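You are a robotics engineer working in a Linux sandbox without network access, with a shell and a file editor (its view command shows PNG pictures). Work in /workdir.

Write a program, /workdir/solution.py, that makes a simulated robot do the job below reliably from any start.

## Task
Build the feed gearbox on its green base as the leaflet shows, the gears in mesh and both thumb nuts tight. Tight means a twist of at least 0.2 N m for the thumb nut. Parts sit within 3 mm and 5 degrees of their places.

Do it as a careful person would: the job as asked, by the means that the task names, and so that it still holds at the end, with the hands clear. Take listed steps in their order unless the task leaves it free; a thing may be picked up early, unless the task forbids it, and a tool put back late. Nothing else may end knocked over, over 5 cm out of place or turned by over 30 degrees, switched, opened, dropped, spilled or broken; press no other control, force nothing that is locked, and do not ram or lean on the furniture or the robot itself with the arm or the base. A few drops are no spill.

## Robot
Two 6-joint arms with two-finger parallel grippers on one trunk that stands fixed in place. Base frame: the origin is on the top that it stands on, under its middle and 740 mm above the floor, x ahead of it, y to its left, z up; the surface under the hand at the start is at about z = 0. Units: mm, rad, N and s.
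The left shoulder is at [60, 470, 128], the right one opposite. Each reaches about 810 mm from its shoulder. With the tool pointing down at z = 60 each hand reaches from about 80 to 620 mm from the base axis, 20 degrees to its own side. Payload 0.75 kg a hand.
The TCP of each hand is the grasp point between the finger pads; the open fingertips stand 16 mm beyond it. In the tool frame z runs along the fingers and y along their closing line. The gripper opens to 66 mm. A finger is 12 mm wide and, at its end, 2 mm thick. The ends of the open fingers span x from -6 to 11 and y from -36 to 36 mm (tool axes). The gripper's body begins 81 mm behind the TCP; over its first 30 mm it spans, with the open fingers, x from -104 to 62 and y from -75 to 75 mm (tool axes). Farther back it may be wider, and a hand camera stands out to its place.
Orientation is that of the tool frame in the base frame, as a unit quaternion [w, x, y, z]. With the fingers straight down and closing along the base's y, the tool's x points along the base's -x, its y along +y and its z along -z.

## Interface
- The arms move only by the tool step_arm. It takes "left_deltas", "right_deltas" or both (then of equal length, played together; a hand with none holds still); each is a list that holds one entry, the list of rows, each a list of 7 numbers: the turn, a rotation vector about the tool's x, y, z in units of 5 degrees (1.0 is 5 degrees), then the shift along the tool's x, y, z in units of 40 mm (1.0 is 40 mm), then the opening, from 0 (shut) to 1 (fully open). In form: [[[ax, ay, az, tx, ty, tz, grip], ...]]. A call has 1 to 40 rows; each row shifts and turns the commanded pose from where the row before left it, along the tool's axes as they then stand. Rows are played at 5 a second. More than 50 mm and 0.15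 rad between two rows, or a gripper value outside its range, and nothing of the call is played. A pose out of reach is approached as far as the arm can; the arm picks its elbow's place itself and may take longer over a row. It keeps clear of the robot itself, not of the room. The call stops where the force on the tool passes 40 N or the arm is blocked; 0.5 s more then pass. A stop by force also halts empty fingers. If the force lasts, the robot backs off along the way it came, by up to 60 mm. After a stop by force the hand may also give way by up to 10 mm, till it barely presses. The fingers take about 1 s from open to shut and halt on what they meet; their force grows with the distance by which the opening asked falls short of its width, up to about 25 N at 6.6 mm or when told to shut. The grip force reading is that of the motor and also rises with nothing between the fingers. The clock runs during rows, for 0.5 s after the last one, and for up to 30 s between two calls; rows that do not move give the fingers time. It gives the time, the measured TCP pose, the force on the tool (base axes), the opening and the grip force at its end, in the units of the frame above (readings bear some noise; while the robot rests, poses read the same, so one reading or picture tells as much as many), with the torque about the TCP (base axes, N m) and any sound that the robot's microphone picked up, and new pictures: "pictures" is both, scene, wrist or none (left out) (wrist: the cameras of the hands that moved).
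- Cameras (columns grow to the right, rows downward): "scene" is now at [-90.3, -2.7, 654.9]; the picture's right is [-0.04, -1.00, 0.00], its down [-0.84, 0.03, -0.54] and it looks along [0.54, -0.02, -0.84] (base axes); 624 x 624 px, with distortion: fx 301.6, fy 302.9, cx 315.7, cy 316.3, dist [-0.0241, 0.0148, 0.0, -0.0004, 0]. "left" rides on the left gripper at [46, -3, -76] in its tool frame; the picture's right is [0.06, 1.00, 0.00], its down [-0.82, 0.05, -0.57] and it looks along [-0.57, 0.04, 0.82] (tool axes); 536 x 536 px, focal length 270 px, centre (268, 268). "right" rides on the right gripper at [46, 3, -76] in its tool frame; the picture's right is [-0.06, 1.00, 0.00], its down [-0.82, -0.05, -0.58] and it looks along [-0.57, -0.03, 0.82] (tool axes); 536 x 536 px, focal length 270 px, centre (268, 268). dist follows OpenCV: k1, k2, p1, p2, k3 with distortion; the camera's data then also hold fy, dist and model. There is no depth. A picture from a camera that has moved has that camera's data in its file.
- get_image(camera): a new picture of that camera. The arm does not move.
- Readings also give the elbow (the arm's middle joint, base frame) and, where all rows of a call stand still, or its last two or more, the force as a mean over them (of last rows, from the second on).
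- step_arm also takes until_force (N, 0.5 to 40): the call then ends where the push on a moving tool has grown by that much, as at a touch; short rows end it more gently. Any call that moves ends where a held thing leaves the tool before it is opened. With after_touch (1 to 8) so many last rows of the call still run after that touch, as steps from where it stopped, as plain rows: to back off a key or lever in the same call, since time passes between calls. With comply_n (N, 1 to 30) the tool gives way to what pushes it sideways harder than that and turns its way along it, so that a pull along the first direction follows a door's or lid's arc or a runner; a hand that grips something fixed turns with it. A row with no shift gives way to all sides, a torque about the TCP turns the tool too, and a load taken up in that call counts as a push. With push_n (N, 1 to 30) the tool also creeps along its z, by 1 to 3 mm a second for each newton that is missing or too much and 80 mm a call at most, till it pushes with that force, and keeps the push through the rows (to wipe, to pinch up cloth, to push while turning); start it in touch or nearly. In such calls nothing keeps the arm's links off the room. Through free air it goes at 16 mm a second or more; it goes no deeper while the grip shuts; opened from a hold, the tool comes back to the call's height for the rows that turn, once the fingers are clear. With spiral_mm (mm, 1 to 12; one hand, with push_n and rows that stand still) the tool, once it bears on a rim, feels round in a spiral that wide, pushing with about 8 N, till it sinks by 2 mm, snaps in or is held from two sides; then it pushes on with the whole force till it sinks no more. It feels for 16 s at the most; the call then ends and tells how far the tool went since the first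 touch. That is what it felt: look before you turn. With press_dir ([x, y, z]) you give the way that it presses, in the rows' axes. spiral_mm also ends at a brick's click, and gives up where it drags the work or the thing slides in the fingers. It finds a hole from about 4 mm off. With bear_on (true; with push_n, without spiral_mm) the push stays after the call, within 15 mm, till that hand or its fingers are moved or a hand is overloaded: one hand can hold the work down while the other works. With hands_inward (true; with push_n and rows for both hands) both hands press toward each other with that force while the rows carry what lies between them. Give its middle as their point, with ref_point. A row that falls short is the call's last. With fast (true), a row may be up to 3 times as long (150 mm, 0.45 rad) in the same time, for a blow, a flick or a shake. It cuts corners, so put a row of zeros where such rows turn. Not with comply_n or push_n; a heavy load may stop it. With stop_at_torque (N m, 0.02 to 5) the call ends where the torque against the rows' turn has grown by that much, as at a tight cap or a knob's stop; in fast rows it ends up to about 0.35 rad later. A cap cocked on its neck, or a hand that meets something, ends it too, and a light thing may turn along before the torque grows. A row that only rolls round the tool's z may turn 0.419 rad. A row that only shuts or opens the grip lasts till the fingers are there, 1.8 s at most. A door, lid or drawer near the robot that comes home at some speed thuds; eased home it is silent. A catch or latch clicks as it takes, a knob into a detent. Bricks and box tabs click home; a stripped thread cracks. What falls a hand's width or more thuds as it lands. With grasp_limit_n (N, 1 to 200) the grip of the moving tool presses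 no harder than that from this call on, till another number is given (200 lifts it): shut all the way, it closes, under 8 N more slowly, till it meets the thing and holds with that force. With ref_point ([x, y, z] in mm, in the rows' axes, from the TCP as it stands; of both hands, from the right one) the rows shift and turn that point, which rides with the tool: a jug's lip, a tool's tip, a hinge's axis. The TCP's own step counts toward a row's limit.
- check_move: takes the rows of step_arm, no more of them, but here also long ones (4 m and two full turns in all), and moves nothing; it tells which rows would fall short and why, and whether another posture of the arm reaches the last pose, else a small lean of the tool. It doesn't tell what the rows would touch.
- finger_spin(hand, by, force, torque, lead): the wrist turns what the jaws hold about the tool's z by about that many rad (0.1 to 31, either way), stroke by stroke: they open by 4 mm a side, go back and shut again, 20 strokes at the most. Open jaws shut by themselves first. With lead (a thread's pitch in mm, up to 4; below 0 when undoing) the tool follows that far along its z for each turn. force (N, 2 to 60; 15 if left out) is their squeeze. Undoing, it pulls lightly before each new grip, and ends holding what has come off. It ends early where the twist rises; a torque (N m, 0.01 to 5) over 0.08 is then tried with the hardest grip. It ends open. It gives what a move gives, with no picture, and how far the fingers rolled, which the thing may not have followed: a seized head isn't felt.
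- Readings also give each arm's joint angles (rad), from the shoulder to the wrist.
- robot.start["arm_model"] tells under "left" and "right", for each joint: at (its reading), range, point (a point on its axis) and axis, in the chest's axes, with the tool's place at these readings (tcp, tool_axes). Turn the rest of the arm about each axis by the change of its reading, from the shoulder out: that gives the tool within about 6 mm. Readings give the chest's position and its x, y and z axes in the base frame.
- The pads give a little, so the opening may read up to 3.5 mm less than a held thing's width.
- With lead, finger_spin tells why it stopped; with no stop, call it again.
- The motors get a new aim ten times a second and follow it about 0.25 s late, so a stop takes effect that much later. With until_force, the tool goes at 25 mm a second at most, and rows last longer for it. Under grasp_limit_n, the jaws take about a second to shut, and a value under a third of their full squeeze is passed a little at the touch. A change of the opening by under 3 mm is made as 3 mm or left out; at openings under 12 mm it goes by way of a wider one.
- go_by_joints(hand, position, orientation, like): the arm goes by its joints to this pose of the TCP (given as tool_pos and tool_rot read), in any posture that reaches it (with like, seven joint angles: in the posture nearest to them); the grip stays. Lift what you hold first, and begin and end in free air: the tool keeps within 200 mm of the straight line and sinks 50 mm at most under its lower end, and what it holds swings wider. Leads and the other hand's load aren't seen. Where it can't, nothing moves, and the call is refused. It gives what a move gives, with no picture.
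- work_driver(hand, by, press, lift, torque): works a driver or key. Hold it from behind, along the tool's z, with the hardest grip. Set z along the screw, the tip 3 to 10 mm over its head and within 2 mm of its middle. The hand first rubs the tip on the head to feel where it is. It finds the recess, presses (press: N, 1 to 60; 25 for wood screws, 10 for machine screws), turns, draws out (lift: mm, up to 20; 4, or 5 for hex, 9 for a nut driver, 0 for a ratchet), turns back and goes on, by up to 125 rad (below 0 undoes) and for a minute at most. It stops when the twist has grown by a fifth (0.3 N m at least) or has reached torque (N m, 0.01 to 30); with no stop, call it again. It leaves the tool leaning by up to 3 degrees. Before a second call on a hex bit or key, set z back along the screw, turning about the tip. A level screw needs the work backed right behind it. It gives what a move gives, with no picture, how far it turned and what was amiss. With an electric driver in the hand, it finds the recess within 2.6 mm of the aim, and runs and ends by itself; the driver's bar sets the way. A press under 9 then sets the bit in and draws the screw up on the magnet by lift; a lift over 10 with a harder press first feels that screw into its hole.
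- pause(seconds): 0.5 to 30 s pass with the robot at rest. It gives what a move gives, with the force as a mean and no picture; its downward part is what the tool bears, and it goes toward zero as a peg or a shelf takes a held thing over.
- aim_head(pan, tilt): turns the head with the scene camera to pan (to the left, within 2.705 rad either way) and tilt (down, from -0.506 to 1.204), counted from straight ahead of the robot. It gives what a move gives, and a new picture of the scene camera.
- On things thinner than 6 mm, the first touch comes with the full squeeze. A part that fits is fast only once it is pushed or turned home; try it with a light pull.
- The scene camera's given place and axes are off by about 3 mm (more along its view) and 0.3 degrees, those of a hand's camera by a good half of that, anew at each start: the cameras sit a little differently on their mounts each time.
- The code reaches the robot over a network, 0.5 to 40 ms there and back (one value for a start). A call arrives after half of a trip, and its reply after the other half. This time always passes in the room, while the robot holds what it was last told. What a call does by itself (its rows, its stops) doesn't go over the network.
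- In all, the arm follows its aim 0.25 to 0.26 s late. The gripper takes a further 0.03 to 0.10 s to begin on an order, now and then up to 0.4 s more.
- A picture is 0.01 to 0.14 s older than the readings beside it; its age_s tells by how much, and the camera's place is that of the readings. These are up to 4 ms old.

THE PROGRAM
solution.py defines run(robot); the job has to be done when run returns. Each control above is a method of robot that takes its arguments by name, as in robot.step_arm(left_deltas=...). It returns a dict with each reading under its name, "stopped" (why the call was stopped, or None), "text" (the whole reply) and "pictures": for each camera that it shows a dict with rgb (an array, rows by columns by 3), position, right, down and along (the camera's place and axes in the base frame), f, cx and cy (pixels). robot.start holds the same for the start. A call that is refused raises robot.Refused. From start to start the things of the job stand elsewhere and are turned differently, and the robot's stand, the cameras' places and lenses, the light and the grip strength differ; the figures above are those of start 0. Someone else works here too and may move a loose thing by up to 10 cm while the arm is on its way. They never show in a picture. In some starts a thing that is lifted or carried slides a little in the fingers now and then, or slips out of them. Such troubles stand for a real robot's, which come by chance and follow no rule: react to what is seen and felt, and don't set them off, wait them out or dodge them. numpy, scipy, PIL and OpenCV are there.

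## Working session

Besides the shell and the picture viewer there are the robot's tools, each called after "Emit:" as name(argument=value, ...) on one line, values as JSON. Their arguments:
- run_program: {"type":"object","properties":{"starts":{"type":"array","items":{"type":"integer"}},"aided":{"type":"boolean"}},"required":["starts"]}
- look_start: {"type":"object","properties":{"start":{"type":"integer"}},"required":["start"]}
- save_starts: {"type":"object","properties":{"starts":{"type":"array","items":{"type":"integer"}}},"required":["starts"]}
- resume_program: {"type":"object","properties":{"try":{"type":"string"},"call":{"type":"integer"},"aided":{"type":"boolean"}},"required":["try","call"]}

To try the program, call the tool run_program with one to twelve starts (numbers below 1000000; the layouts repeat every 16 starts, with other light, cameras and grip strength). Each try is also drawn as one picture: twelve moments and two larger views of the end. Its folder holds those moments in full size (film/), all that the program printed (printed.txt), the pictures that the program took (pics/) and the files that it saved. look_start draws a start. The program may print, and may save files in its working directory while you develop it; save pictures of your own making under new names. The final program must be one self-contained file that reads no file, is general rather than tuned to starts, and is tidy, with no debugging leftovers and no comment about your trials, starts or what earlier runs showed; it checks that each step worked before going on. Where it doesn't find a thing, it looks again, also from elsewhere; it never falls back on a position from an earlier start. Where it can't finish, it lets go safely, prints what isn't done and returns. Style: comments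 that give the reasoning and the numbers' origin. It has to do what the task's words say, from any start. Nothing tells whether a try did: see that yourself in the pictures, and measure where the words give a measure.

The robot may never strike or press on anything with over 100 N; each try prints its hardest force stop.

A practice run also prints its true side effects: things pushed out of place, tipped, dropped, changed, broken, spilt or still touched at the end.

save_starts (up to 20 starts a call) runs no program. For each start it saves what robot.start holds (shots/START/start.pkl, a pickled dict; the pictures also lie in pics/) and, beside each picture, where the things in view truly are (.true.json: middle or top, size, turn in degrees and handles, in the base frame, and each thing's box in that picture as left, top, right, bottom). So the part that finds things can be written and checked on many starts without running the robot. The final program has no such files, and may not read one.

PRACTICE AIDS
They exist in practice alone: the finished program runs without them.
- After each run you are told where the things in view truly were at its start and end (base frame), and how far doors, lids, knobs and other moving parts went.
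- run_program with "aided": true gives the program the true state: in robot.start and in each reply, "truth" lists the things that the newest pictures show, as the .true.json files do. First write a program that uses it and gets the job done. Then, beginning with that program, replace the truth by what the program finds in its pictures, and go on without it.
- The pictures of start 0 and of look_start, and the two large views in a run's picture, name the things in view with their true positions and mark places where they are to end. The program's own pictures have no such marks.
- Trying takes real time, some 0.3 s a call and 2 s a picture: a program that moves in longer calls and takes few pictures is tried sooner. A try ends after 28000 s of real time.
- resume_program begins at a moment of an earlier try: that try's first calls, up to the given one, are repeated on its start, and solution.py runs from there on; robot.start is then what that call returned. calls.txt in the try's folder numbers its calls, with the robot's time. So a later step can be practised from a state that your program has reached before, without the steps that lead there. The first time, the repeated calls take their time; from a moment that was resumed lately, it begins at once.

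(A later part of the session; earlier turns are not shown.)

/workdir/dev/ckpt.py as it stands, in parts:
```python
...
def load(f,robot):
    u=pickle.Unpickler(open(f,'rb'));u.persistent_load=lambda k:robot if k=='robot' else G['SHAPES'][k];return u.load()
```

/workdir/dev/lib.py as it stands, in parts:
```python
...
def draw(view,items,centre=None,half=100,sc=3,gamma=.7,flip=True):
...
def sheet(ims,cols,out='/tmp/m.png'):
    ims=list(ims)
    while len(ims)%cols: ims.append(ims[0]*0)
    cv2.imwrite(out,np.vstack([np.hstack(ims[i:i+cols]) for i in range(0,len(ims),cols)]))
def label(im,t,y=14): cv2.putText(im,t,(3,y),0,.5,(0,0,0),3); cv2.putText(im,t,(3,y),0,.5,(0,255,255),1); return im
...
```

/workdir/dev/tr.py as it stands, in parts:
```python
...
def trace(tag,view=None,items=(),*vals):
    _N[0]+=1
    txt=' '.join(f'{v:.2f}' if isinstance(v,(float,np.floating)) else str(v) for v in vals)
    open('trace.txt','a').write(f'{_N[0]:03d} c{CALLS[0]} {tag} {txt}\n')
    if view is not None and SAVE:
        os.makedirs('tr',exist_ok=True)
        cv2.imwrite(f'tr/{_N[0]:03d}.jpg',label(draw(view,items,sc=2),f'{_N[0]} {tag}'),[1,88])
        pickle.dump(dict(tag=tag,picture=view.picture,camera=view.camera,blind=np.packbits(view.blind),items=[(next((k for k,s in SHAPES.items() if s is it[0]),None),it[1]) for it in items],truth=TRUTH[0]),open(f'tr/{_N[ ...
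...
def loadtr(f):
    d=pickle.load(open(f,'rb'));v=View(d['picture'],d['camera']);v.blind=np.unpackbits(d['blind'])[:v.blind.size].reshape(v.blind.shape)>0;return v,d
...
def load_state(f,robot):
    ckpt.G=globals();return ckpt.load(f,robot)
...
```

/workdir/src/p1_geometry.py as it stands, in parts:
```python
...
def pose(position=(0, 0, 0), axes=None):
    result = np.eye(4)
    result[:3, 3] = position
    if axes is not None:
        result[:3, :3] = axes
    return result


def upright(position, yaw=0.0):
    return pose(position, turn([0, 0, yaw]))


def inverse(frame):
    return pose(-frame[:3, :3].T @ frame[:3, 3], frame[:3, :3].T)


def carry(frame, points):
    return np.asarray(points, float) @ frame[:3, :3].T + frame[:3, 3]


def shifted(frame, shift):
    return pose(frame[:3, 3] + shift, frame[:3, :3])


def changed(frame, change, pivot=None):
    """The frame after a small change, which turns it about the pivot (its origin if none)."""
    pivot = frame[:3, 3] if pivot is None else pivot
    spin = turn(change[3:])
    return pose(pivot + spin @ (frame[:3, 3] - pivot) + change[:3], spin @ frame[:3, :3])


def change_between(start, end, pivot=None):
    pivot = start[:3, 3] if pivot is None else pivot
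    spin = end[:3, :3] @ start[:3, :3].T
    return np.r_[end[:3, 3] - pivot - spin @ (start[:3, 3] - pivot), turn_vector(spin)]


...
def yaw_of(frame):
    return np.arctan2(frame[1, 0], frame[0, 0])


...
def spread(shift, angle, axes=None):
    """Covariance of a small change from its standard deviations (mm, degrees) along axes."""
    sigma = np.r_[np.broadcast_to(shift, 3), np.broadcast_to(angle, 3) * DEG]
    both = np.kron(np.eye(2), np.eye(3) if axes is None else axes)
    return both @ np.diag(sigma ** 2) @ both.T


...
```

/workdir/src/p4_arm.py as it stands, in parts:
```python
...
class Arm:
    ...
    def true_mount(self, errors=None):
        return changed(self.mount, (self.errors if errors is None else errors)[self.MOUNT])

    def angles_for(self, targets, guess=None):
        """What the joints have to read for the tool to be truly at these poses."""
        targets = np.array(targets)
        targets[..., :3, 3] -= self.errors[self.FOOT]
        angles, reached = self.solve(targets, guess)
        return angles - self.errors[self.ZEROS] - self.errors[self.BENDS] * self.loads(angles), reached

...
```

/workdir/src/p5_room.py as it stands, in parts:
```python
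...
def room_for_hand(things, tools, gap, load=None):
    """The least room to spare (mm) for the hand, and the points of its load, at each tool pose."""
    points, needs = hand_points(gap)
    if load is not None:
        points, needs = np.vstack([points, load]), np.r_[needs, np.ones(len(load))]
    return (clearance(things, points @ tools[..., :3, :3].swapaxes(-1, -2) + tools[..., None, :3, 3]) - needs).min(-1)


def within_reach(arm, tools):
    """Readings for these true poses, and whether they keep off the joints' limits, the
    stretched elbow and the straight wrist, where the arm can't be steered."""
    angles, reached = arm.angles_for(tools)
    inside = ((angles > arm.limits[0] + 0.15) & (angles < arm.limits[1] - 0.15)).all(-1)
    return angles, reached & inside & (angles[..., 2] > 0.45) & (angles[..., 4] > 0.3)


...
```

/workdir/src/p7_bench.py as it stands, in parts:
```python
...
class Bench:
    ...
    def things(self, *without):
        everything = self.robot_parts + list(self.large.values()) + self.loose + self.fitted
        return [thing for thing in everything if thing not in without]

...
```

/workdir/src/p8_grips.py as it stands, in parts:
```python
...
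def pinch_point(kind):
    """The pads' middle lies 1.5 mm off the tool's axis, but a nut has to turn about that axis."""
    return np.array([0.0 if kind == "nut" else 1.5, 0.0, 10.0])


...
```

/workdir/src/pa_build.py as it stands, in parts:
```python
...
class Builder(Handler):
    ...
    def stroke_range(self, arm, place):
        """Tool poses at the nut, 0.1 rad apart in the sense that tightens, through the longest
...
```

```bash
cd /workdir; sed -n '62,124p' runs/018_start8/trace.txt | sed 's/  */ /g' | cut -c1-130 | grep -v "hold\|chest\|elbow\|joints allow\|head pan"; cat > /tmp/sh.py <<'E'
import sys,cv2,numpy as np
d=sys.argv[1];ns=sys.argv[2:]
ims=[cv2.resize(cv2.imread(f'/workdir/runs/{d}/tr/{int(n):03d}.jpg'),None,fx=.6,fy=.6,interpolation=cv2.INTER_AREA) for n in ns]
c=min(len(ims),3 if len(ims)!=4 else 2)
while len(ims)%c: ims.append(ims[0]*0)
cv2.imwrite('/tmp/m.png',np.vstack([np.hstack(ims[i:i+c]) for i in range(0,len(ims),c)]))
E
ls runs/018_start8/tr | sed -n '40,100p' | tr '\n' ' '
```

```text
062 c69 register 0.81 152 [-0.04 -0.09 0.04 -0.1 0.02 -0.05]
063 c69 released 0.75 106 [0.04 0.01 1.26] 0.54 T[0, -3, -1] tilt 0
064 c71 survey [('double gear', [104, -37]), ('output gear', [393, -207])]
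065 c72 examine double gear double gear 0.77 280 output gear 0.75 196 [106.42 -38.59 0.5 ] 0.10 T[1, -3, 0] tilt 0
066 c73 examine double gear double gear 0.83 280 [106.5 -38.44 0.11] 0.34 T[1, -4, 0] tilt 0
067 c76 closed 30.80
070 c78 register 0.88 208 [-0.39 -0.65 0.07 0.12 -0.2 0.03]
072 c79 register 0.90 188 [ 0.1 0.11 -0.17 0. 0.02 -0.03]
073 c82 above [ 0.11 -0.7 54.74] 0.24 [ 0.5 -4.6 -2.6]
074 c83 press 44 [-0.44 0.26 42.07] 0.22 [ 2.2 -3.8 -0.7]
075 c84 press -4 [ 0.38 -0.32 0.42] 0.27 [ 0.5 -2.5 7.2]
077 c84 register 0.94 111 [-0.17 0.34 0.06 -0.03 0.27 -0.15]
078 c84 seen [ 0.58 -0.21 0.72] 0.55 [ 0.5 -2.5 7.2]
079 c86 register 0.85 211 [ 0.44 -0.55 0.42 0.06 -0.04 0.04]
080 c86 released 0.80 226 [ 0.39 -0.11 0.53] 0.37 T[0, -2, -1] tilt 0
081 c88 survey [('pinion', [23, -242])]
082 c89 examine pinion pinion 0.73 151 bush 0.43 111 [ 23.46 -246.3 -0.15] 0.47 T[3, -6, 0] tilt 0
083 c90 examine pinion pinion 0.78 144 [ 23.31 -246.89 0.25] 0.30 T[3, -5, 0] tilt 0
084 c94 closed 19.10
087 c96 register 0.95 109 [-0.64 -0.53 0.31 0.05 -0.16 0.03]
089 c97 register 0.95 102 [-0.17 -0.02 0.28 -0.02 0.02 -0.07]
090 c103 above [-1.83 -0.01 58.04] 0.65 [ 0.2 1. -3.7]
091 c104 press 44 [ 0.76 -0.06 43.33] 0.22 [1.4 2.6 1.4]
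092 c105 press 17 [-0.12 -0.23 19.2 ] 0.34 [0.1 0.4 0.4]
093 c106 press -4 [-0.94 -0.04 -0.66] 0.07 [0.8 3.6 9.2]
095 c106 register 0.97 79 [-0.45 0.65 -0.58 -0.02 0.01 0.23]
096 c106 seen [ 0.05 0.45 -0.2 ] 0.28 [0.8 3.6 9.2]
097 c108 register 0.96 104 [ 0.27 -0.59 0.21 -0.02 -0.05 -0.05]
098 c108 released 0.65 93 [-0.24 0.07 0.58] 0.15 T[0, -3, -1] tilt 0
099 c110 survey [('collar', [286, -144])]
100 c111 examine collar collar 0.96 104 [ 284.41 -146.82 11.19] 0.85 T[2, -2, -1] tilt 0
101 c112 examine collar collar 0.94 104 [ 284.24 -147.02 10.7 ] 1.00 T[2, -2, -1] tilt 0
102 c116 closed 18.30
105 c118 register 0.87 228 [-0.02 0.28 -0.14 -0.01 0. -0. ]
107 c119 register 0.91 200 [-0.22 -0.17 0.03 0.05 0.09 0.09]
108 c122 above [-0.45 0.39 55.14] 0.09 [ 2.3 7.4 -0.4]
109 c123 press 44 [ 0.86 0.71 44.75] 0.16 [0.3 1.7 1. ]
110 c124 press -4 [-0.24 -0.3 1.81] 0.07 [ 0.7 0.2 10.5]
112 c124 register 0.83 157 [-0.49 0.05 -0.39 0.19 0.17 0.15]
113 c124 seen [ 0.31 -0. 3.87] 0.60 [ 0.7 0.2 10.5]
114 c125 SPIRAL 
the right tool went since the first touch: [-1.1, -0.3, -0.3]
115 c126 press -4 [-1.13 -0.03 1.91] 0.42 [ -0.3 -16.7 15.7]
117 c126 register 0.82 149 [-0.08 0.11 0.04 -0.02 -0.05 -0.01]
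118 c126 seen [-0.35 -0.16 2.41] 2.23 [ -0.3 -16.7 15.7]
025.pkl 026.jpg 026.pkl 028.jpg 028.pkl 031.jpg 031.pkl 032.jpg 032.pkl 034.jpg 034.pkl 035.jpg 035.pkl 036.jpg 036.pkl 037.jpg 037.pkl 038.jpg 038.pkl 042.jpg 042.pkl 043.jpg 043.pkl 045.jpg 045.pkl 048.jpg 048.pkl 049.jpg 049.pkl 051.jpg 051.pkl 052.jpg 052.pkl 053.jpg 053.pkl 054.jpg 054.pkl 055.jpg 055.pkl 059.jpg 059.pkl 060.jpg 060.pkl 062.jpg 062.pkl 065.jpg 065.pkl 066.jpg 066.pkl 068.jpg 068.pkl 069.jpg 069.pkl 070.jpg 070.pkl 071.jpg 071.pkl 072.jpg 072.pkl 076.jpg 076.pkl 
```

```bash
cd /workdir; sed -n '105,160p' runs/018_start8/trace.txt | sed 's/  */ /g' | cut -c1-130 | grep -v "chest\|elbow\|joints allow\|head pan"; python3 /tmp/sh.py 018_start8 107 111 112 121
```

```text
105 c118 register 0.87 228 [-0.02 0.28 -0.14 -0.01 0. -0. ]
106 c119 hold collar 0.73 0.79 [-0.04 -0.19 2.28 -0.17 -0.7 -0.02] 18.30 T[0, -2, -3] tilt 3
107 c119 register 0.91 200 [-0.22 -0.17 0.03 0.05 0.09 0.09]
108 c122 above [-0.45 0.39 55.14] 0.09 [ 2.3 7.4 -0.4]
109 c123 press 44 [ 0.86 0.71 44.75] 0.16 [0.3 1.7 1. ]
110 c124 press -4 [-0.24 -0.3 1.81] 0.07 [ 0.7 0.2 10.5]
111 c124 hold collar 0.89 0.93 [ 0.61 -0.09 0.63 -0.06 -1.35 -0.09] 18.30 T[1, -2, -4] tilt 2
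112 c124 register 0.83 157 [-0.49 0.05 -0.39 0.19 0.17 0.15]
113 c124 seen [ 0.31 -0. 3.87] 0.60 [ 0.7 0.2 10.5]
114 c125 SPIRAL 
the right tool went since the first touch: [-1.1, -0.3, -0.3]
115 c126 press -4 [-1.13 -0.03 1.91] 0.42 [ -0.3 -16.7 15.7]
116 c126 hold collar 0.89 0.95 [ 0.98 -0.05 0.1 0.04 0.97 0.05] 18.30 T[1, -3, -2] tilt 1
117 c126 register 0.82 149 [-0.08 0.11 0.04 -0.02 -0.05 -0.01]
118 c126 seen [-0.35 -0.16 2.41] 2.23 [ -0.3 -16.7 15.7]
119 c127 SPIRAL 1]
the right tool went since the first touch: [1.3, -0.6, 0.1]
120 c128 press -4 [0.11 0.69 1.84] 0.85 [-3.4 4.1 8.6]
121 c128 hold collar 0.77 0.91 SLID [ 2.56 -0.02 -2.54 -0.22 -2.88 0.08] 18.30 T[2, -1, -5] tilt 1
122 c128 register 0.85 145 [ 0.14 -0.12 -0.37 -0.05 0.08 0. ]
123 c128 seen [1.03 0.24 4.84] 4.79 [-3.4 4.1 8.6]
124 c128 TROUBLE the collar did not go home
125 c132 hold collar 0.75 0.80 [ 0.26 -0.04 0.46 -0.11 -0.27 -0.11] 18.30 T[1, -1, -5] tilt 5
126 c132 register 0.86 219 [ 0.3 0.3 0.54 -0.19 -0.22 -0.19]
127 c134 hold collar 0.74 0.82 [ 0.14 -0.11 0.69 -0.06 -0.29 -0.15] 18.30 T[1, -1, -5] tilt 4
128 c134 register 0.90 200 [ 0.13 -0.24 -0.05 -0.06 -0.06 -0.01]
129 c138 above [ 0.19 -0.07 54.26] 0.24 [ 0.2 -3. 1.5]
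130 c139 press 44 [-0.44 -0.67 45.37] 0.27 [2.4 2.5 2.5]
131 c140 press -4 [ 0.67 -0.78 4.7 ] 0.17 [-3. -5. 17.2]
132 c140 hold collar 0.90 0.95 [ 0.22 -0.09 0.64 -0.01 -1.74 -0.16] 18.30 T[1, -1, -5] tilt 1
133 c140 register 0.86 149 [-0.9 -0.1 -0.21 0.35 0.18 0.14]
134 c140 seen [0.5 0.13 4.92] 1.10 [-3. -5. 17.2]
135 c141 SPIRAL 
the right tool went since the first touch: [-1.1, -0.4, -0.1]
136 c142 press -4 [-0.2 -0.3 4.44] 0.53 [ -0.3 -12.3 15.6]
137 c142 hold collar 0.63 0.94 SLID [ 0.38 -0.01 0.25 0.44 -4.36 0.5 ] 18.30 T[2, -2, -5] tilt 0
138 c142 register 0.84 149 [ 0.16 0.55 0.13 -0.07 0.01 0. ]
139 c142 seen [ 0.2 -0.48 4.62] 3.20 [ -0.3 -12.3 15.6]
140 c143 SPIRAL ]
```

View /tmp/m.png

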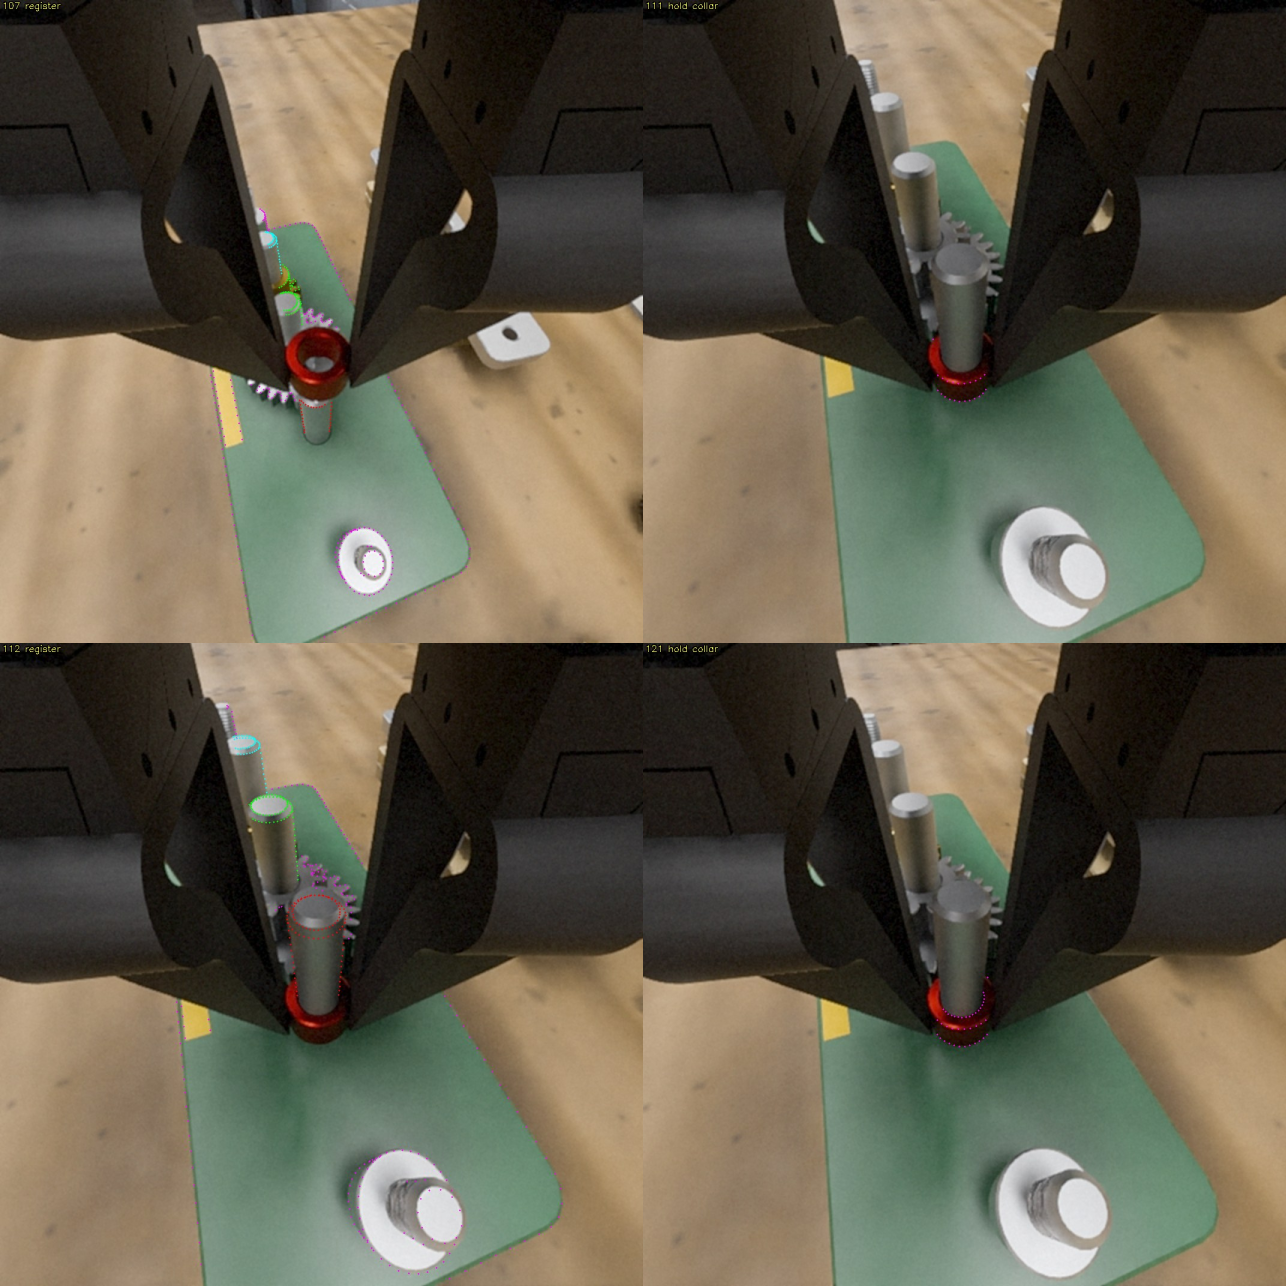

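```bash
cd /workdir; cat > /tmp/zoom.py <<'E'
import sys,cv2,numpy as np
d=sys.argv[1];ns=sys.argv[2:]
ims=[cv2.imread(f'/workdir/runs/{d}/tr/{int(n):03d}.jpg') for n in ns]
def cr(im,n):
    o=im[400:900,290:790].copy();cv2.putText(o,n,(3,16),0,.6,(0,255,255),2);return o
ims=[cr(im,n) for im,n in zip(ims,ns)]
c=min(len(ims),3 if len(ims)!=4 else 2)
while len(ims)%c: ims.append(ims[0]*0)
cv2.imwrite('/tmp/m.png',np.vstack([np.hstack(ims[i:i+c]) for i in range(0,len(ims),c)]))
E
python3 /tmp/zoom.py 018_start4 153 155 157 158 159 164; python3 - <<'E'
exec(open('/workdir/dev/lib.py').read())
f=open('/workdir/runs/018_start4/moves.pkl','rb');M=[]
while 1:
    try:M.append(pickle.load(f))
    except EOFError:break
for m in M:
    if 173<=m['call']<=179: print(m['call'],m['side'],len(m['path']),'start',m['start'].round(3),'\n   want',(m['path'][-1]-m['start'])*1000,'got',(m['end']-m['start'])*1000,'slack',m['slack']*1000,m['force'])
E
```

```text
173 left 6 start [ 0.66 -0.08  2.11  0.01  1.14 -0.09] 
   want [ 466.38  301.64 -485.57   -6.46  207.76  125.88] got [ 470.79  306.04 -482.25   -7.13  208.15  126.61] slack [ 4.5   9.15 -7.5  -2.    2.    4.  ] [-3.0, 6.6, -1.6]
174 left 2 start [1.13 0.22 1.63 0.01 1.34 0.04] 
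   want [-10.74  -8.55  44.67  11.17 -64.7  -11.05] got [-11.94  -2.6   35.15  11.55 -58.95  -8.45] slack [-4.5  -9.14  7.5   2.   -2.   -4.  ] [3.3, -7.5, -0.4]
175 left 1 start [1.11 0.22 1.67 0.02 1.28 0.03] 
   want [  0.35   1.32  17.75   0.75 -18.84  -5.31] got [  0.96   0.26  23.64   0.55 -19.41  -6.79] slack [ 0.75  9.14  7.5   2.   -2.   -4.  ] [-1.1, 2.7, 0.1]
176 left 1 start [1.12 0.22 1.69 0.02 1.26 0.02] 
   want [-0.61  4.29  0.04  0.19 -8.6   1.5 ] got [-1.39  3.6   0.42  2.47 -7.9   3.19] slack [-4.5   9.14  7.5   2.   -2.    4.  ] [-1.3, 1.5, 1.3]
177 left 5 start [1.11 0.22 1.69 0.02 1.26 0.03] 
   want [  0.77  13.34  20.42  -2.3  -34.16  -1.64] got [  0.21   6.38   7.13  -4.18 -34.62  -6.02] slack [ 4.5   9.14  7.5  -2.   -2.   -4.  ] [0.4, -1.8, 7.3]
179 left 10 start [1.12 0.24 1.7  0.01 1.21 0.05] 
   want [ -7.04  25.91  43.82   9.34 -48.76 -21.69] got [ -6.25   2.9   26.99   9.87 -63.97 -26.74] slack [-4.5   9.14  7.5   2.   -2.   -4.  ] [3.8, -8.0, 17.2]
```

View /tmp/m.png

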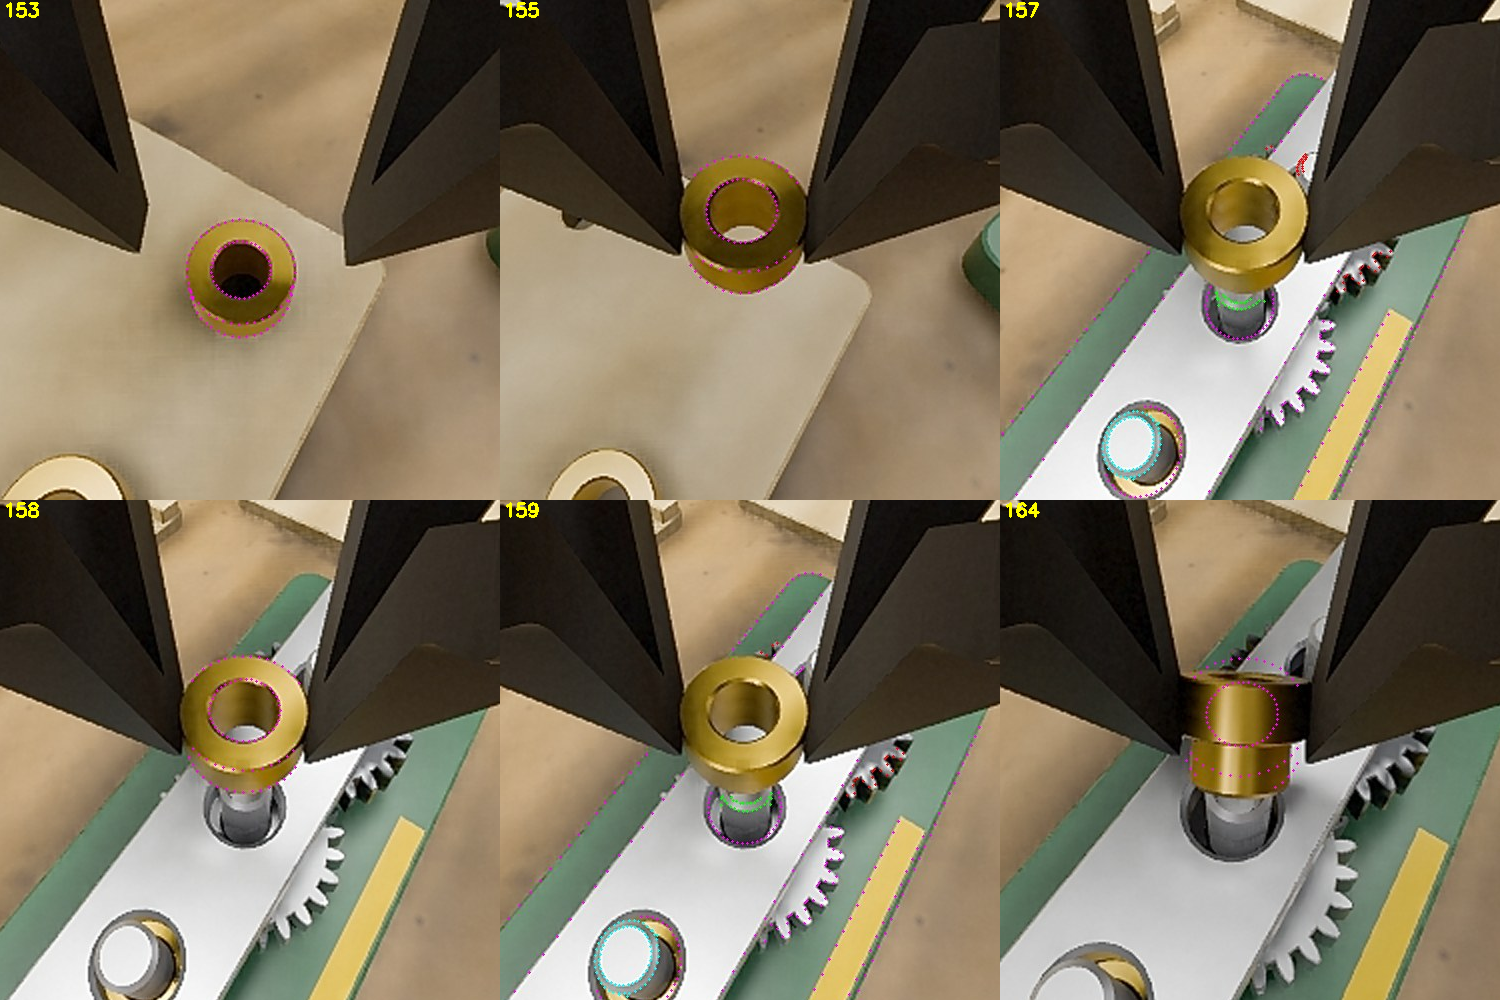

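```bash
cd /workdir; cat > /tmp/d1.py <<'E'
for f in('lib','aid','tr'): exec(open(f'/workdir/dev/{f}.py').read())
for r in ['018_start1/ck/317_trouble.pkl','018_start6/ck/238_trouble.pkl']:
    b,place=load_state('/workdir/runs/'+r,None)
    arm=next(a for a in b.arms if a.part)
    tools=b.stroke_range(arm,place)
    print(arm.side,len(tools),arm.limits[:,5]);print(arm.angles_for(tools)[0][:,5])
    yaw=yaw_of(inverse(place.pose) @ tools[0] @ arm.hold)
    t=place.pose@upright([0,0,0],yaw)@inverse(arm.hold)
    print(within_reach(arm,np.array([t,shifted(t,place.rise*UP)])),room_for_hand(b.things(),np.array([t,shifted(t,place.rise*UP)]),35))
E
ls runs/018_start6/ck | tail -3; python3 /tmp/d1.py
```

```text
238_trouble.pkl
240_trouble.pkl
241_trouble.pkl
right 49 [-3.05  3.05]
[ 3.04 -3.15 -3.05 -2.95 -2.85 -2.75 -2.65 -2.54 -2.44 -2.34 -2.24 -2.14 -2.04 -1.94 -1.84 -1.74 -1.64 -1.54 -1.44 -1.35 -1.25 -1.15 -1.05 -0.95 -0.85 -0.75 -0.65 -0.55
 -0.45 -0.35 -0.25 -0.15 -0.05  0.05  0.15  0.25  0.35  0.45  0.55  0.65  0.75  0.85  0.95  1.05  1.15  1.25  1.35  1.45  1.55]
(array([[1.15, 0.26, 1.71, 0.04, 1.13, 3.04],
       [1.15, 0.22, 1.65, 0.04, 1.23, 3.04]]), array([False, False])) [ 5.89 32.  ]
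right 49 [-3.05  3.05]
[-3.15 -3.05 -2.94 -2.84 -2.74 -2.64 -2.54 -2.44 -2.34 -2.24 -2.14 -2.04 -1.94 -1.84 -1.74 -1.64 -1.54 -1.44 -1.34 -1.24 -1.14 -1.04 -0.94 -0.84 -0.74 -0.65 -0.55 -0.45
 -0.35 -0.25 -0.15 -0.05  0.05  0.15  0.25  0.35  0.45  0.55  0.65  0.75  0.85  0.95  1.05  1.15  1.25  1.35  1.45  1.55  1.65]
(array([[ 1.24,  0.53,  1.3 , -0.05,  1.3 , -3.14],
       [ 1.24,  0.51,  1.23, -0.05,  1.39, -3.14]]), array([False, False])) [ 4.02 32.  ]
```

```bash
cd /workdir; cat > /tmp/ab.py <<'E'
import glob,re,sys,numpy as np
for d in sorted(glob.glob(f'/workdir/runs/{sys.argv[1]}*')):
    L=open(d+'/trace.txt').read().split('\n');out=[]
    for i,l in enumerate(L):
        if ' above ' in l:
            hold=[x for x in L[:i] if ' hold ' in x][-1]
            kind=hold.split()[3]
            f=lambda s:np.array(re.search(r'\[(.*?)\]',s).group(1).split(),float)
            a,p=f(l),f(L[i+1]);ncall=int(l.split()[1][1:])-int(hold.split()[1][1:])
            miss='SPIRAL' in L[i+2]
            out.append((kind,ncall,a,p,miss,hold))
    print(d[-8:],'calls',[o[1] for o in out],' lat %.2f'%np.sqrt(np.mean([o[2][:2]**2 for o in out])))
    for o in out:
        if o[4]: print('   ',o[0],o[1],o[2],o[3],re.sub(' +',' ',o[5])[12:])
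E
python3 /tmp/ab.py 018
```

```text
8_start0 calls [5, 4, 5, 2, 3, 2, 3, 2, 4, 2, 3, 3, 4]  lat 0.44
8_start1 calls [4, 3, 6, 3, 6, 2, 2, 3, 4, 6, 2, 5]  lat 0.52
8_start2 calls [2, 2, 2, 2, 6, 6, 6, 6, 3, 6, 3, 3, 5, 2]  lat 0.54
    pinion 6 [-0.76  0.87 54.82] [-2.36  0.77 51.27]  pinion 0.65 0.71 [ 0.12 -0.15 0.7 -0.14 0.64 1.08] 18.80 T[-3, 2, -1] tilt 1
    pinion 6 [-0.71 -0.42 57.31] [-1.72  2.44 49.7 ] d pinion 0.72 0.71 [ 0.15 0.04 -0.22 0.06 0.38 0.01] 18.80 T[-3, -2, 2] tilt 3
8_start3 calls [5, 4, 3, 6, 6, 3, 5, 2, 3, 3, 3, 3]  lat 0.55
8_start4 calls [2, 3, 4, 3, 6, 2, 6, 2, 2]  lat 0.54
    bush 2 [-0.35 -0.51 27.76] [ 4.02  2.53 23.26] d bush 0.76 0.79 [-0.58 -0.35 0.71 -0.22 1.12 0.05] 22.30 T[2, -3, -1] tilt 1
8_start6 calls [3, 3, 6, 2, 4, 2, 2, 2, 2, 6, 6]  lat 0.55
    bush 2 [-0.27 -0.26 27.75] [ 2.29  1.06 22.37] d bush 0.47 0.51 [-0.11 0.13 0.01 0.15 0.28 -0.61] 22.50 T[-1, -3, -1] tilt 1
8_start7 calls [6, 6, 6, 2, 3, 2, 2, 5, 6, 3, 6, 2]  lat 0.58
    bush 6 [ 0.93  1.29 27.75] [ 3.23  1.05 24.62] d bush 0.73 0.78 [ 0.1 -0.26 0.73 -0.33 0.31 0.03] 22.30 T[5, 3, -1] tilt 0
8_start8 calls [2, 2, 5, 3, 6, 3, 4, 4]  lat 0.67
```

```bash
cd /workdir; sed -n '103,104p' runs/018_start8/trace.txt | sed 's/  */ /g'; for d in runs/018*; do echo $d; grep -a examine $d/trace.txt | sed 's/  */ /g' | awk '{m=0; for(i=4;i<=NF;i++) if($i ~ /^0\.[0-9][0-9]$/ && $(i+1) ~ /^[0-9]+$/ && $i>m) m=$i; if(m<0.6) print}' | cut -c1-140; done; cat > /tmp/hs.py <<'E'
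import glob,re,sys,numpy as np,collections
np.set_printoptions(precision=2,suppress=True)
D=collections.defaultdict(list)
for d in sorted(glob.glob(f'/workdir/runs/{sys.argv[1]}*')):
    for l in open(d+'/trace.txt'):
        m=re.search(r' hold ([a-z ]+) ([\d.]+) ([\d.]+) (SLID)? ?\[(.*?)\].*tilt (\d+)',l)
        if m: D[m[1]].append([float(m[2]),float(m[3]),*map(float,m[5].split()),int(m[6])])
for k,v in D.items():
    v=np.array(v);print(k,len(v),'med',np.median(v,0),'mad',1.48*np.median(np.abs(v-np.median(v,0)),0)[2:8])
E
python3 /tmp/hs.py 018
```

```text
103 c117 hold collar 0.86 0.86 [-0.36 -0.11 0.71 -0.02 -0.3 0.01] 18.30 T[2, -2, 0] tilt 1
104 c118 hold collar 0.72 0.76 [ 0.68 -0.16 0.22 -0.12 -1.07 -0.09] 18.30 T[1, -2, -4] tilt 2
runs/018_start0
031 c40 examine shaft shaft 0.53 98 [275.64 331.24 3.73] 0.21 T[-5, 0, 1] tilt 0
032 c41 examine shaft shaft 0.57 104 [275.53 330.95 3.35] 0.10 T[-5, 0, 1] tilt 0
049 c59 examine shaft shaft 0.59 104 [280.34 387.16 3.43] 0.58 T[-5, 0, 1] tilt 0
runs/018_start1
runs/018_start2
runs/018_start3
runs/018_start4
runs/018_start6
087 c97 examine bush pinion 0.07 146 bush 0.08 115 [ 264.8 -255.95 10.05] 0.05 T[-7, 360, 10] tilt 0
runs/018_start7
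runs/018_start8
shaft 97 med [ 0.74  0.74  0.12 -0.08 -0.36 -0.09  0.17  0.    0.  ] mad [0.28 0.07 0.44 0.22 0.4  0.03]
double gear 32 med [ 0.76  0.77  0.19 -0.1  -0.28  0.06 -0.16 -0.03  0.  ] mad [0.16 0.16 0.3  0.17 0.26 0.26]
pinion 35 med [ 0.7   0.71  0.11 -0.04  0.07 -0.04  0.08  0.45  1.  ] mad [0.21 0.18 0.47 0.16 0.33 1.1 ]
collar 44 med [ 0.83  0.87 -0.11 -0.05  0.21 -0.02 -0.88 -0.02  1.  ] mad [0.44 0.11 0.61 0.11 0.7  0.07]
output gear 28 med [ 0.66  0.68 -0.17 -0.11  0.23 -0.18 -0.12 -0.03  0.  ] mad [0.19 0.13 0.34 0.18 0.35 0.12]
plate 28 med [ 0.84  0.85  0.03  0.01 -0.28 -0.05  0.23  0.03  1.  ] mad [0.12 0.13 0.34 0.24 0.43 0.07]
bush 82 med [ 0.75  0.78  0.06 -0.12  0.26 -0.02  0.33  0.03  1.  ] mad [0.38 0.18 0.66 0.2  0.48 0.04]
nut 35 med [ 0.67  0.67 -0.17 -0.02  0.17  0.03 -0.31  0.01  1.  ] mad [0.27 0.16 0.34 0.12 0.21 0.03]
```

```bash
cd /workdir; cat > /tmp/h2.py <<'E'
for f in('lib','aid','tr'): exec(open(f'/workdir/dev/{f}.py').read())
ims=[]
for n in (103,104,106):
    v,d=loadtr(f'/workdir/runs/018_start8/tr/{n}.pkl');k,F=d['items'][0]
    ims.append(label(draw(v,[(SHAPES[k],F)],carry(F,[0,0,7]),50,5),str(n)))
for n in (103,104,106):
    v,d=loadtr(f'/workdir/runs/018_start8/tr/{n}.pkl');k,F=d['items'][0]
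    best=max((v.fit(SHAPES[k],shifted(F,[0,0,dz]),spread([3,3,3],[3,3,1]),(),None,carry(F,[0,0,9]),(5,3,2,1.5,1.5)) for dz in (0,-2,-4,-6)),key=lambda s:s.score)
    print(best.score,best.count,change_between(F,best.pose)*[1,1,1,57,57,57])
    ims.append(label(draw(v,[(SHAPES[k],best.pose)],carry(F,[0,0,7]),50,5),str(n)))
sheet(ims,3)
E
python3 /tmp/h2.py
```

```text
0.8637549401077812 75 [ 0.08  0.13 -0.25  0.1  -0.01  0.  ]
0.7588932438399887 76 [ 0.2   1.38 -3.73 -0.25  0.51  0.  ]
0.7876643971338995 76 [ 0.14  0.75 -1.8  -0.13  0.22 -0.  ]
```

View /tmp/m.png

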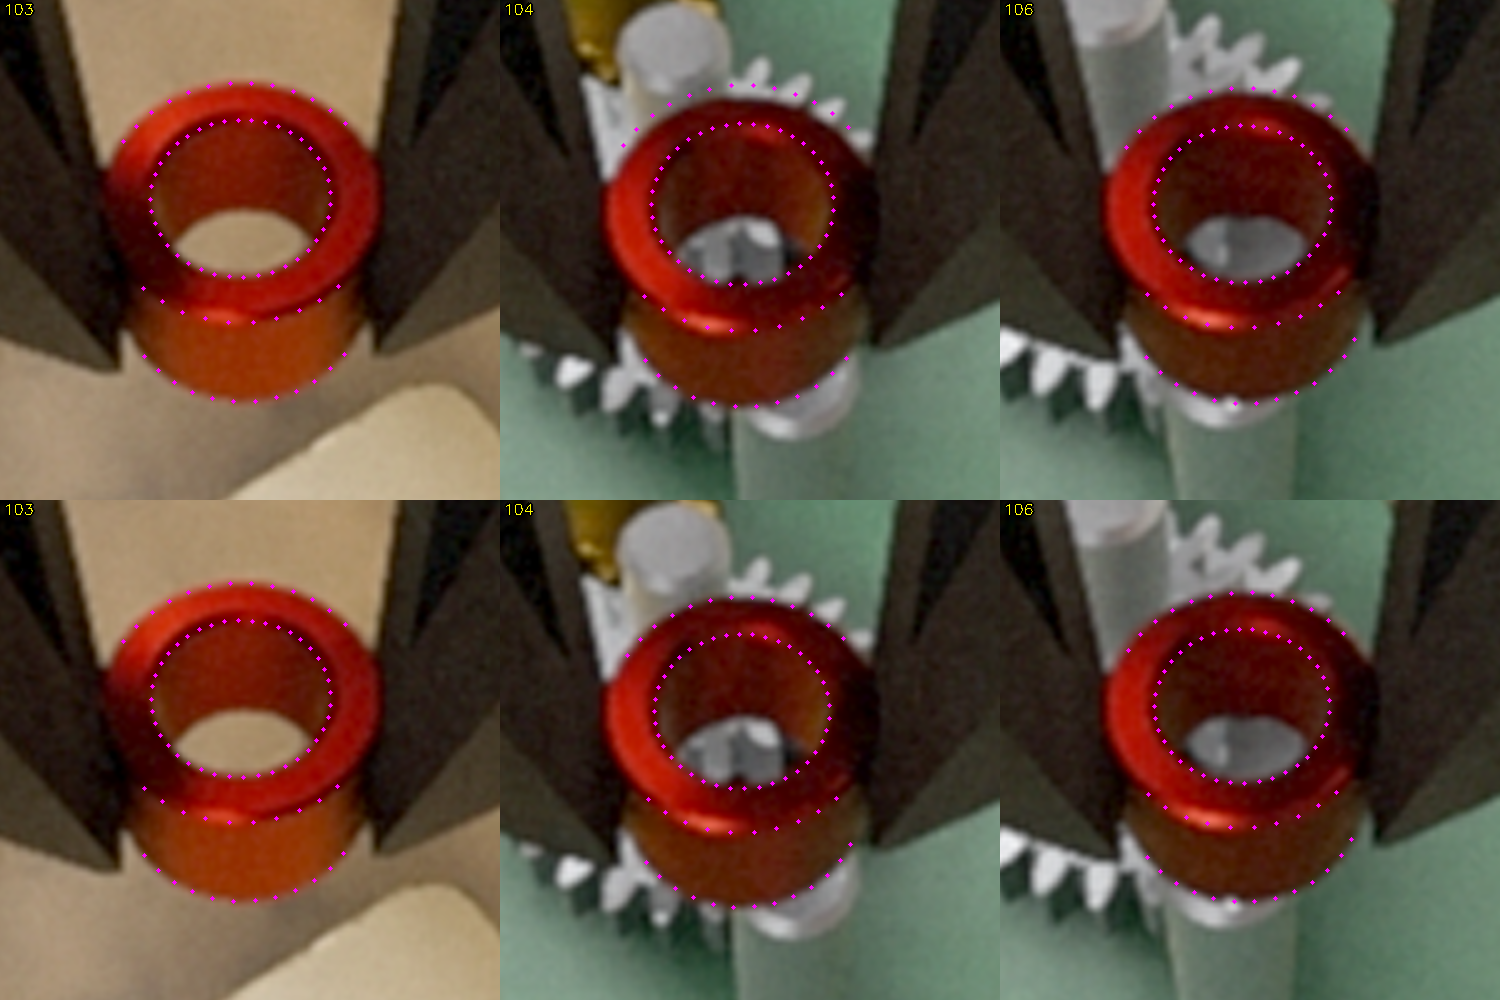

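```bash
cd /workdir; cat > /tmp/h3.py <<'E'
for f in('lib','aid','tr'): exec(open(f'/workdir/dev/{f}.py').read())
import re,collections
D=collections.defaultdict(list)
for d in sorted(glob.glob('/workdir/runs/018*')):
    L=open(d+'/trace.txt').read().split('\n')
    b=load_state(sorted(glob.glob(d+'/ck/*step1.pkl'))[0],None)[0]
    for i,l in enumerate(L):
        m=re.search(r'^(\d+) c\d+ hold ([a-z ]+) ([\d.]+) ([\d.]+) (SLID)? ?\[(.*?)\].*tilt (\d+)',l)
        if not m or 'press' in L[i-1]: continue
        v,dd=loadtr(f'{d}/tr/{m[1]}.pkl');k,F=dd['items'][0]
        tools=[v.camera@inverse(a.true_mount()) for a in b.arms]
        tool=min(tools,key=lambda t:abs(carry(inverse(t)@F,[0,0,GRIPS[k][1]])[1]))
        A=tool[:3,:3];pin=carry(tool,pinch_point(k));ch=np.array(m[6].split(),float)
        first=tool@changed(inverse(tool)@F,-ch/[1,1,1,57,57,57],pinch_point(k))
        s=v.fit(SHAPES[k],F,spread([3,.4,3],[1,5,4],A),(),first,pin,(5,3,2,1.5,1.5))
        s2=v.fit(SHAPES[k],changed(F,np.r_[0,0,-4,0,0,0.]),spread([3,.4,3],[1,5,4],A),(),first,pin,(5,3,2,1.5,1.5))
        s=s if s.score>s2.score-.01 else s2
        c=change_between(inverse(tool)@first,inverse(tool)@s.pose,pinch_point(k))*[1,1,1,57,57,57]
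        D[k].append([s.score-float(m[3]),*c])
        if np.hypot(c[0],c[2])>2 or abs(c[4])>3: print(d[-7:],m[1],k,m[3],m[4],round(s.score,2),c,l[l.find('T['):])
for k,v in D.items():
    v=np.array(v);print(k,len(v),'med',np.median(v,0),'mad',1.48*np.median(np.abs(v-np.median(v,0)),0))
E
python3 /tmp/h3.py
```

```text
_start0 017 shaft 0.26 0.64 0.64 [ 2.13 -0.02 14.02 -0.11  0.76 -0.05] T[-4, 0, 1] tilt 0
_start0 051 shaft 0.59 0.61 0.6 [-1.17  0.05  2.63  0.58  2.02 -0.38] T[-5, 0, 2] tilt 1
_start0 090 pinion 0.71 0.78 0.75 [-1.62 -0.17  2.54 -0.02 -1.36 -0.1 ] T[-4, 1, 1] tilt 0
_start1 172 bush 0.80 0.81 0.82 [ 1.31 -0.25 -1.87  0.12 -3.11  0.02] T[3, 1, -2] tilt 0
_start1 189 bush 0.74 0.82 0.82 [ 0.59 -0.13 -0.02 -0.16 -3.51 -0.22] T[4, 2, -2] tilt 0
_start2 020 shaft 0.74 0.74 0.74 [ 1.02 -0.03 -1.75  0.49 -0.28 -0.  ] T[-2, 2, -1] tilt 0
_start2 054 shaft 0.69 0.69 0.69 [ 1.01 -0.09 -1.8  -0.43 -0.36 -0.13] T[-2, 2, -1] tilt 0
_start2 085 pinion 0.77 0.79 0.79 [-1.25 -0.09  2.76 -0.34  0.26  0.9 ] T[-2, 2, 3] tilt 0
_start2 086 pinion 0.65 0.67 0.66 [-1.59 -0.32  3.47 -0.08 -1.34  1.81] T[-2, 1, 0] tilt 1
_start2 094 pinion 0.47 0.65 0.65 [-1.18 -0.29  5.09  0.02 12.52  1.96] T[-2, -1, 4] tilt 12
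_start2 118 collar 0.83 0.86 0.86 [-0.78 -0.28  2.02 -0.05 -1.81  0.09] T[-3, 3, -1] tilt 2
_start2 120 collar 0.85 0.86 0.86 [-0.71 -0.28  1.97  0.25 -2.16  0.2 ] T[-2, 3, -1] tilt 1
_start2 220 nut 0.65 0.68 0.66 [-1.38 -0.13  2.5   0.14 -1.01 -0.87] T[-2, 3, -1] tilt 0
_start2 221 nut 0.88 0.87 0.87 [-1.69 -0.16  3.13  0.2  -1.34 -1.11] T[-1, 2, -2] tilt 2
_start3 054 shaft 0.69 0.69 0.69 [ 1.06 -0.2  -2.17  0.07 -0.42 -0.46] T[7, 0, 0] tilt 0
_start4 085 pinion 0.80 0.81 0.79 [-1.07 -0.19  2.12 -0.42 -0.55  0.06] T[3, -3, 2] tilt 0
_start4 086 pinion 0.75 0.74 0.74 [-1.08 -0.22  2.02 -0.31 -1.73  1.  ] T[2, -3, 0] tilt 1
_start4 166 bush 0.09 0.44 0.45 [ 6.42 -0.22  2.03 -0.59  4.73 -2.19] T[6, -10, 10] tilt 21
_start4 168 bush 0.19 0.25 0.19 [ 1.01 -0.07  1.9  -0.09 15.73 -0.8 ] T[5, -8, 10] tilt 17
_start6 051 shaft 0.76 0.76 0.76 [ 1.37 -0.18 -2.01 -0.03  0.88 -0.69] T[-4, -1, -1] tilt 1
_start6 073 double gear 0.65 0.74 0.73 [ 0.2   0.31  3.98  0.84  2.98 -0.29] T[-1, -3, -1] tilt 10
_start6 074 double gear 0.77 0.79 0.78 [ 0.48  0.04  3.95 -0.18  2.35 -0.19] T[0, -2, -1] tilt 2
_start6 076 double gear 0.76 0.78 0.78 [ 0.49  0.04  3.91 -0.17  2.38 -0.22] T[0, -3, -1] tilt 1
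_start6 165 bush 0.47 0.51 0.49 [ 0.01  0.11  0.61  0.11 -3.18 -0.64] T[-1, -3, -1] tilt 1
_start6 203 bush 0.88 0.91 0.91 [ 2.18 -0.32 -3.89  0.02  2.07  0.01] T[-1, -3, -2] tilt 1
_start6 205 bush 0.91 0.91 0.91 [ 2.21 -0.32 -3.83  0.01  1.35 -0.06] T[-1, -2, -3] tilt 1
_start8 104 collar 0.72 0.76 0.76 [-0.76 -0.13  3.89 -0.35 -0.63  0.17] T[1, -2, -4] tilt 2
_start8 106 collar 0.73 0.79 0.78 [-0.8  -0.16  3.9  -0.21 -0.53  0.27] T[0, -2, -3] tilt 3
_start8 125 collar 0.75 0.80 0.8 [-1.43 -0.04  4.98  0.06  1.39 -0.02] T[1, -1, -5] tilt 5
_start8 127 collar 0.74 0.82 0.82 [-1.46 -0.07  4.99  0.02  1.27 -0.08] T[1, -1, -5] tilt 4
_start8 146 collar 0.83 0.87 0.87 [-1.58 -0.21  2.58  0.26 -3.48  0.23] T[0, -2, -3] tilt 3
_start8 148 collar 0.81 0.89 0.88 [-1.46 -0.1   2.34  0.09 -3.96 -0.  ] T[1, -1, -3] tilt 2
shaft 72 med [-0.    0.28 -0.08 -0.31 -0.05  0.19 -0.02] mad [0.   0.5  0.07 0.95 0.28 0.44 0.11]
double gear 24 med [ 0.    0.15 -0.09 -0.14  0.02 -0.17 -0.03] mad [0.   0.13 0.17 0.37 0.24 0.37 0.27]
pinion 26 med [ 0.    0.08 -0.1   0.26 -0.05  0.07  0.39] mad [0.01 0.31 0.28 0.79 0.42 0.89 1.27]
collar 28 med [ 0.01 -0.4  -0.04  0.65  0.02 -1.21  0.06] mad [0.02 0.53 0.17 1.6  0.35 1.02 0.22]
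output gear 21 med [ 0.01 -0.19 -0.11  0.54 -0.36 -0.36 -0.02] mad [0.01 0.14 0.11 0.29 0.19 0.43 0.12]
plate 21 med [-0.   -0.01  0.01 -0.28 -0.05  0.26  0.02] mad [0.   0.09 0.11 0.36 0.58 0.42 0.06]
bush 60 med [ 0.01  0.05 -0.13  0.42 -0.08  0.86  0.11] mad [0.01 0.42 0.2  0.8  0.44 1.88 0.24]
nut 35 med [ 0.   -0.36 -0.02  0.3   0.07 -0.98  0.01] mad [0.01 0.33 0.15 0.49 0.22 0.63 0.09]
```

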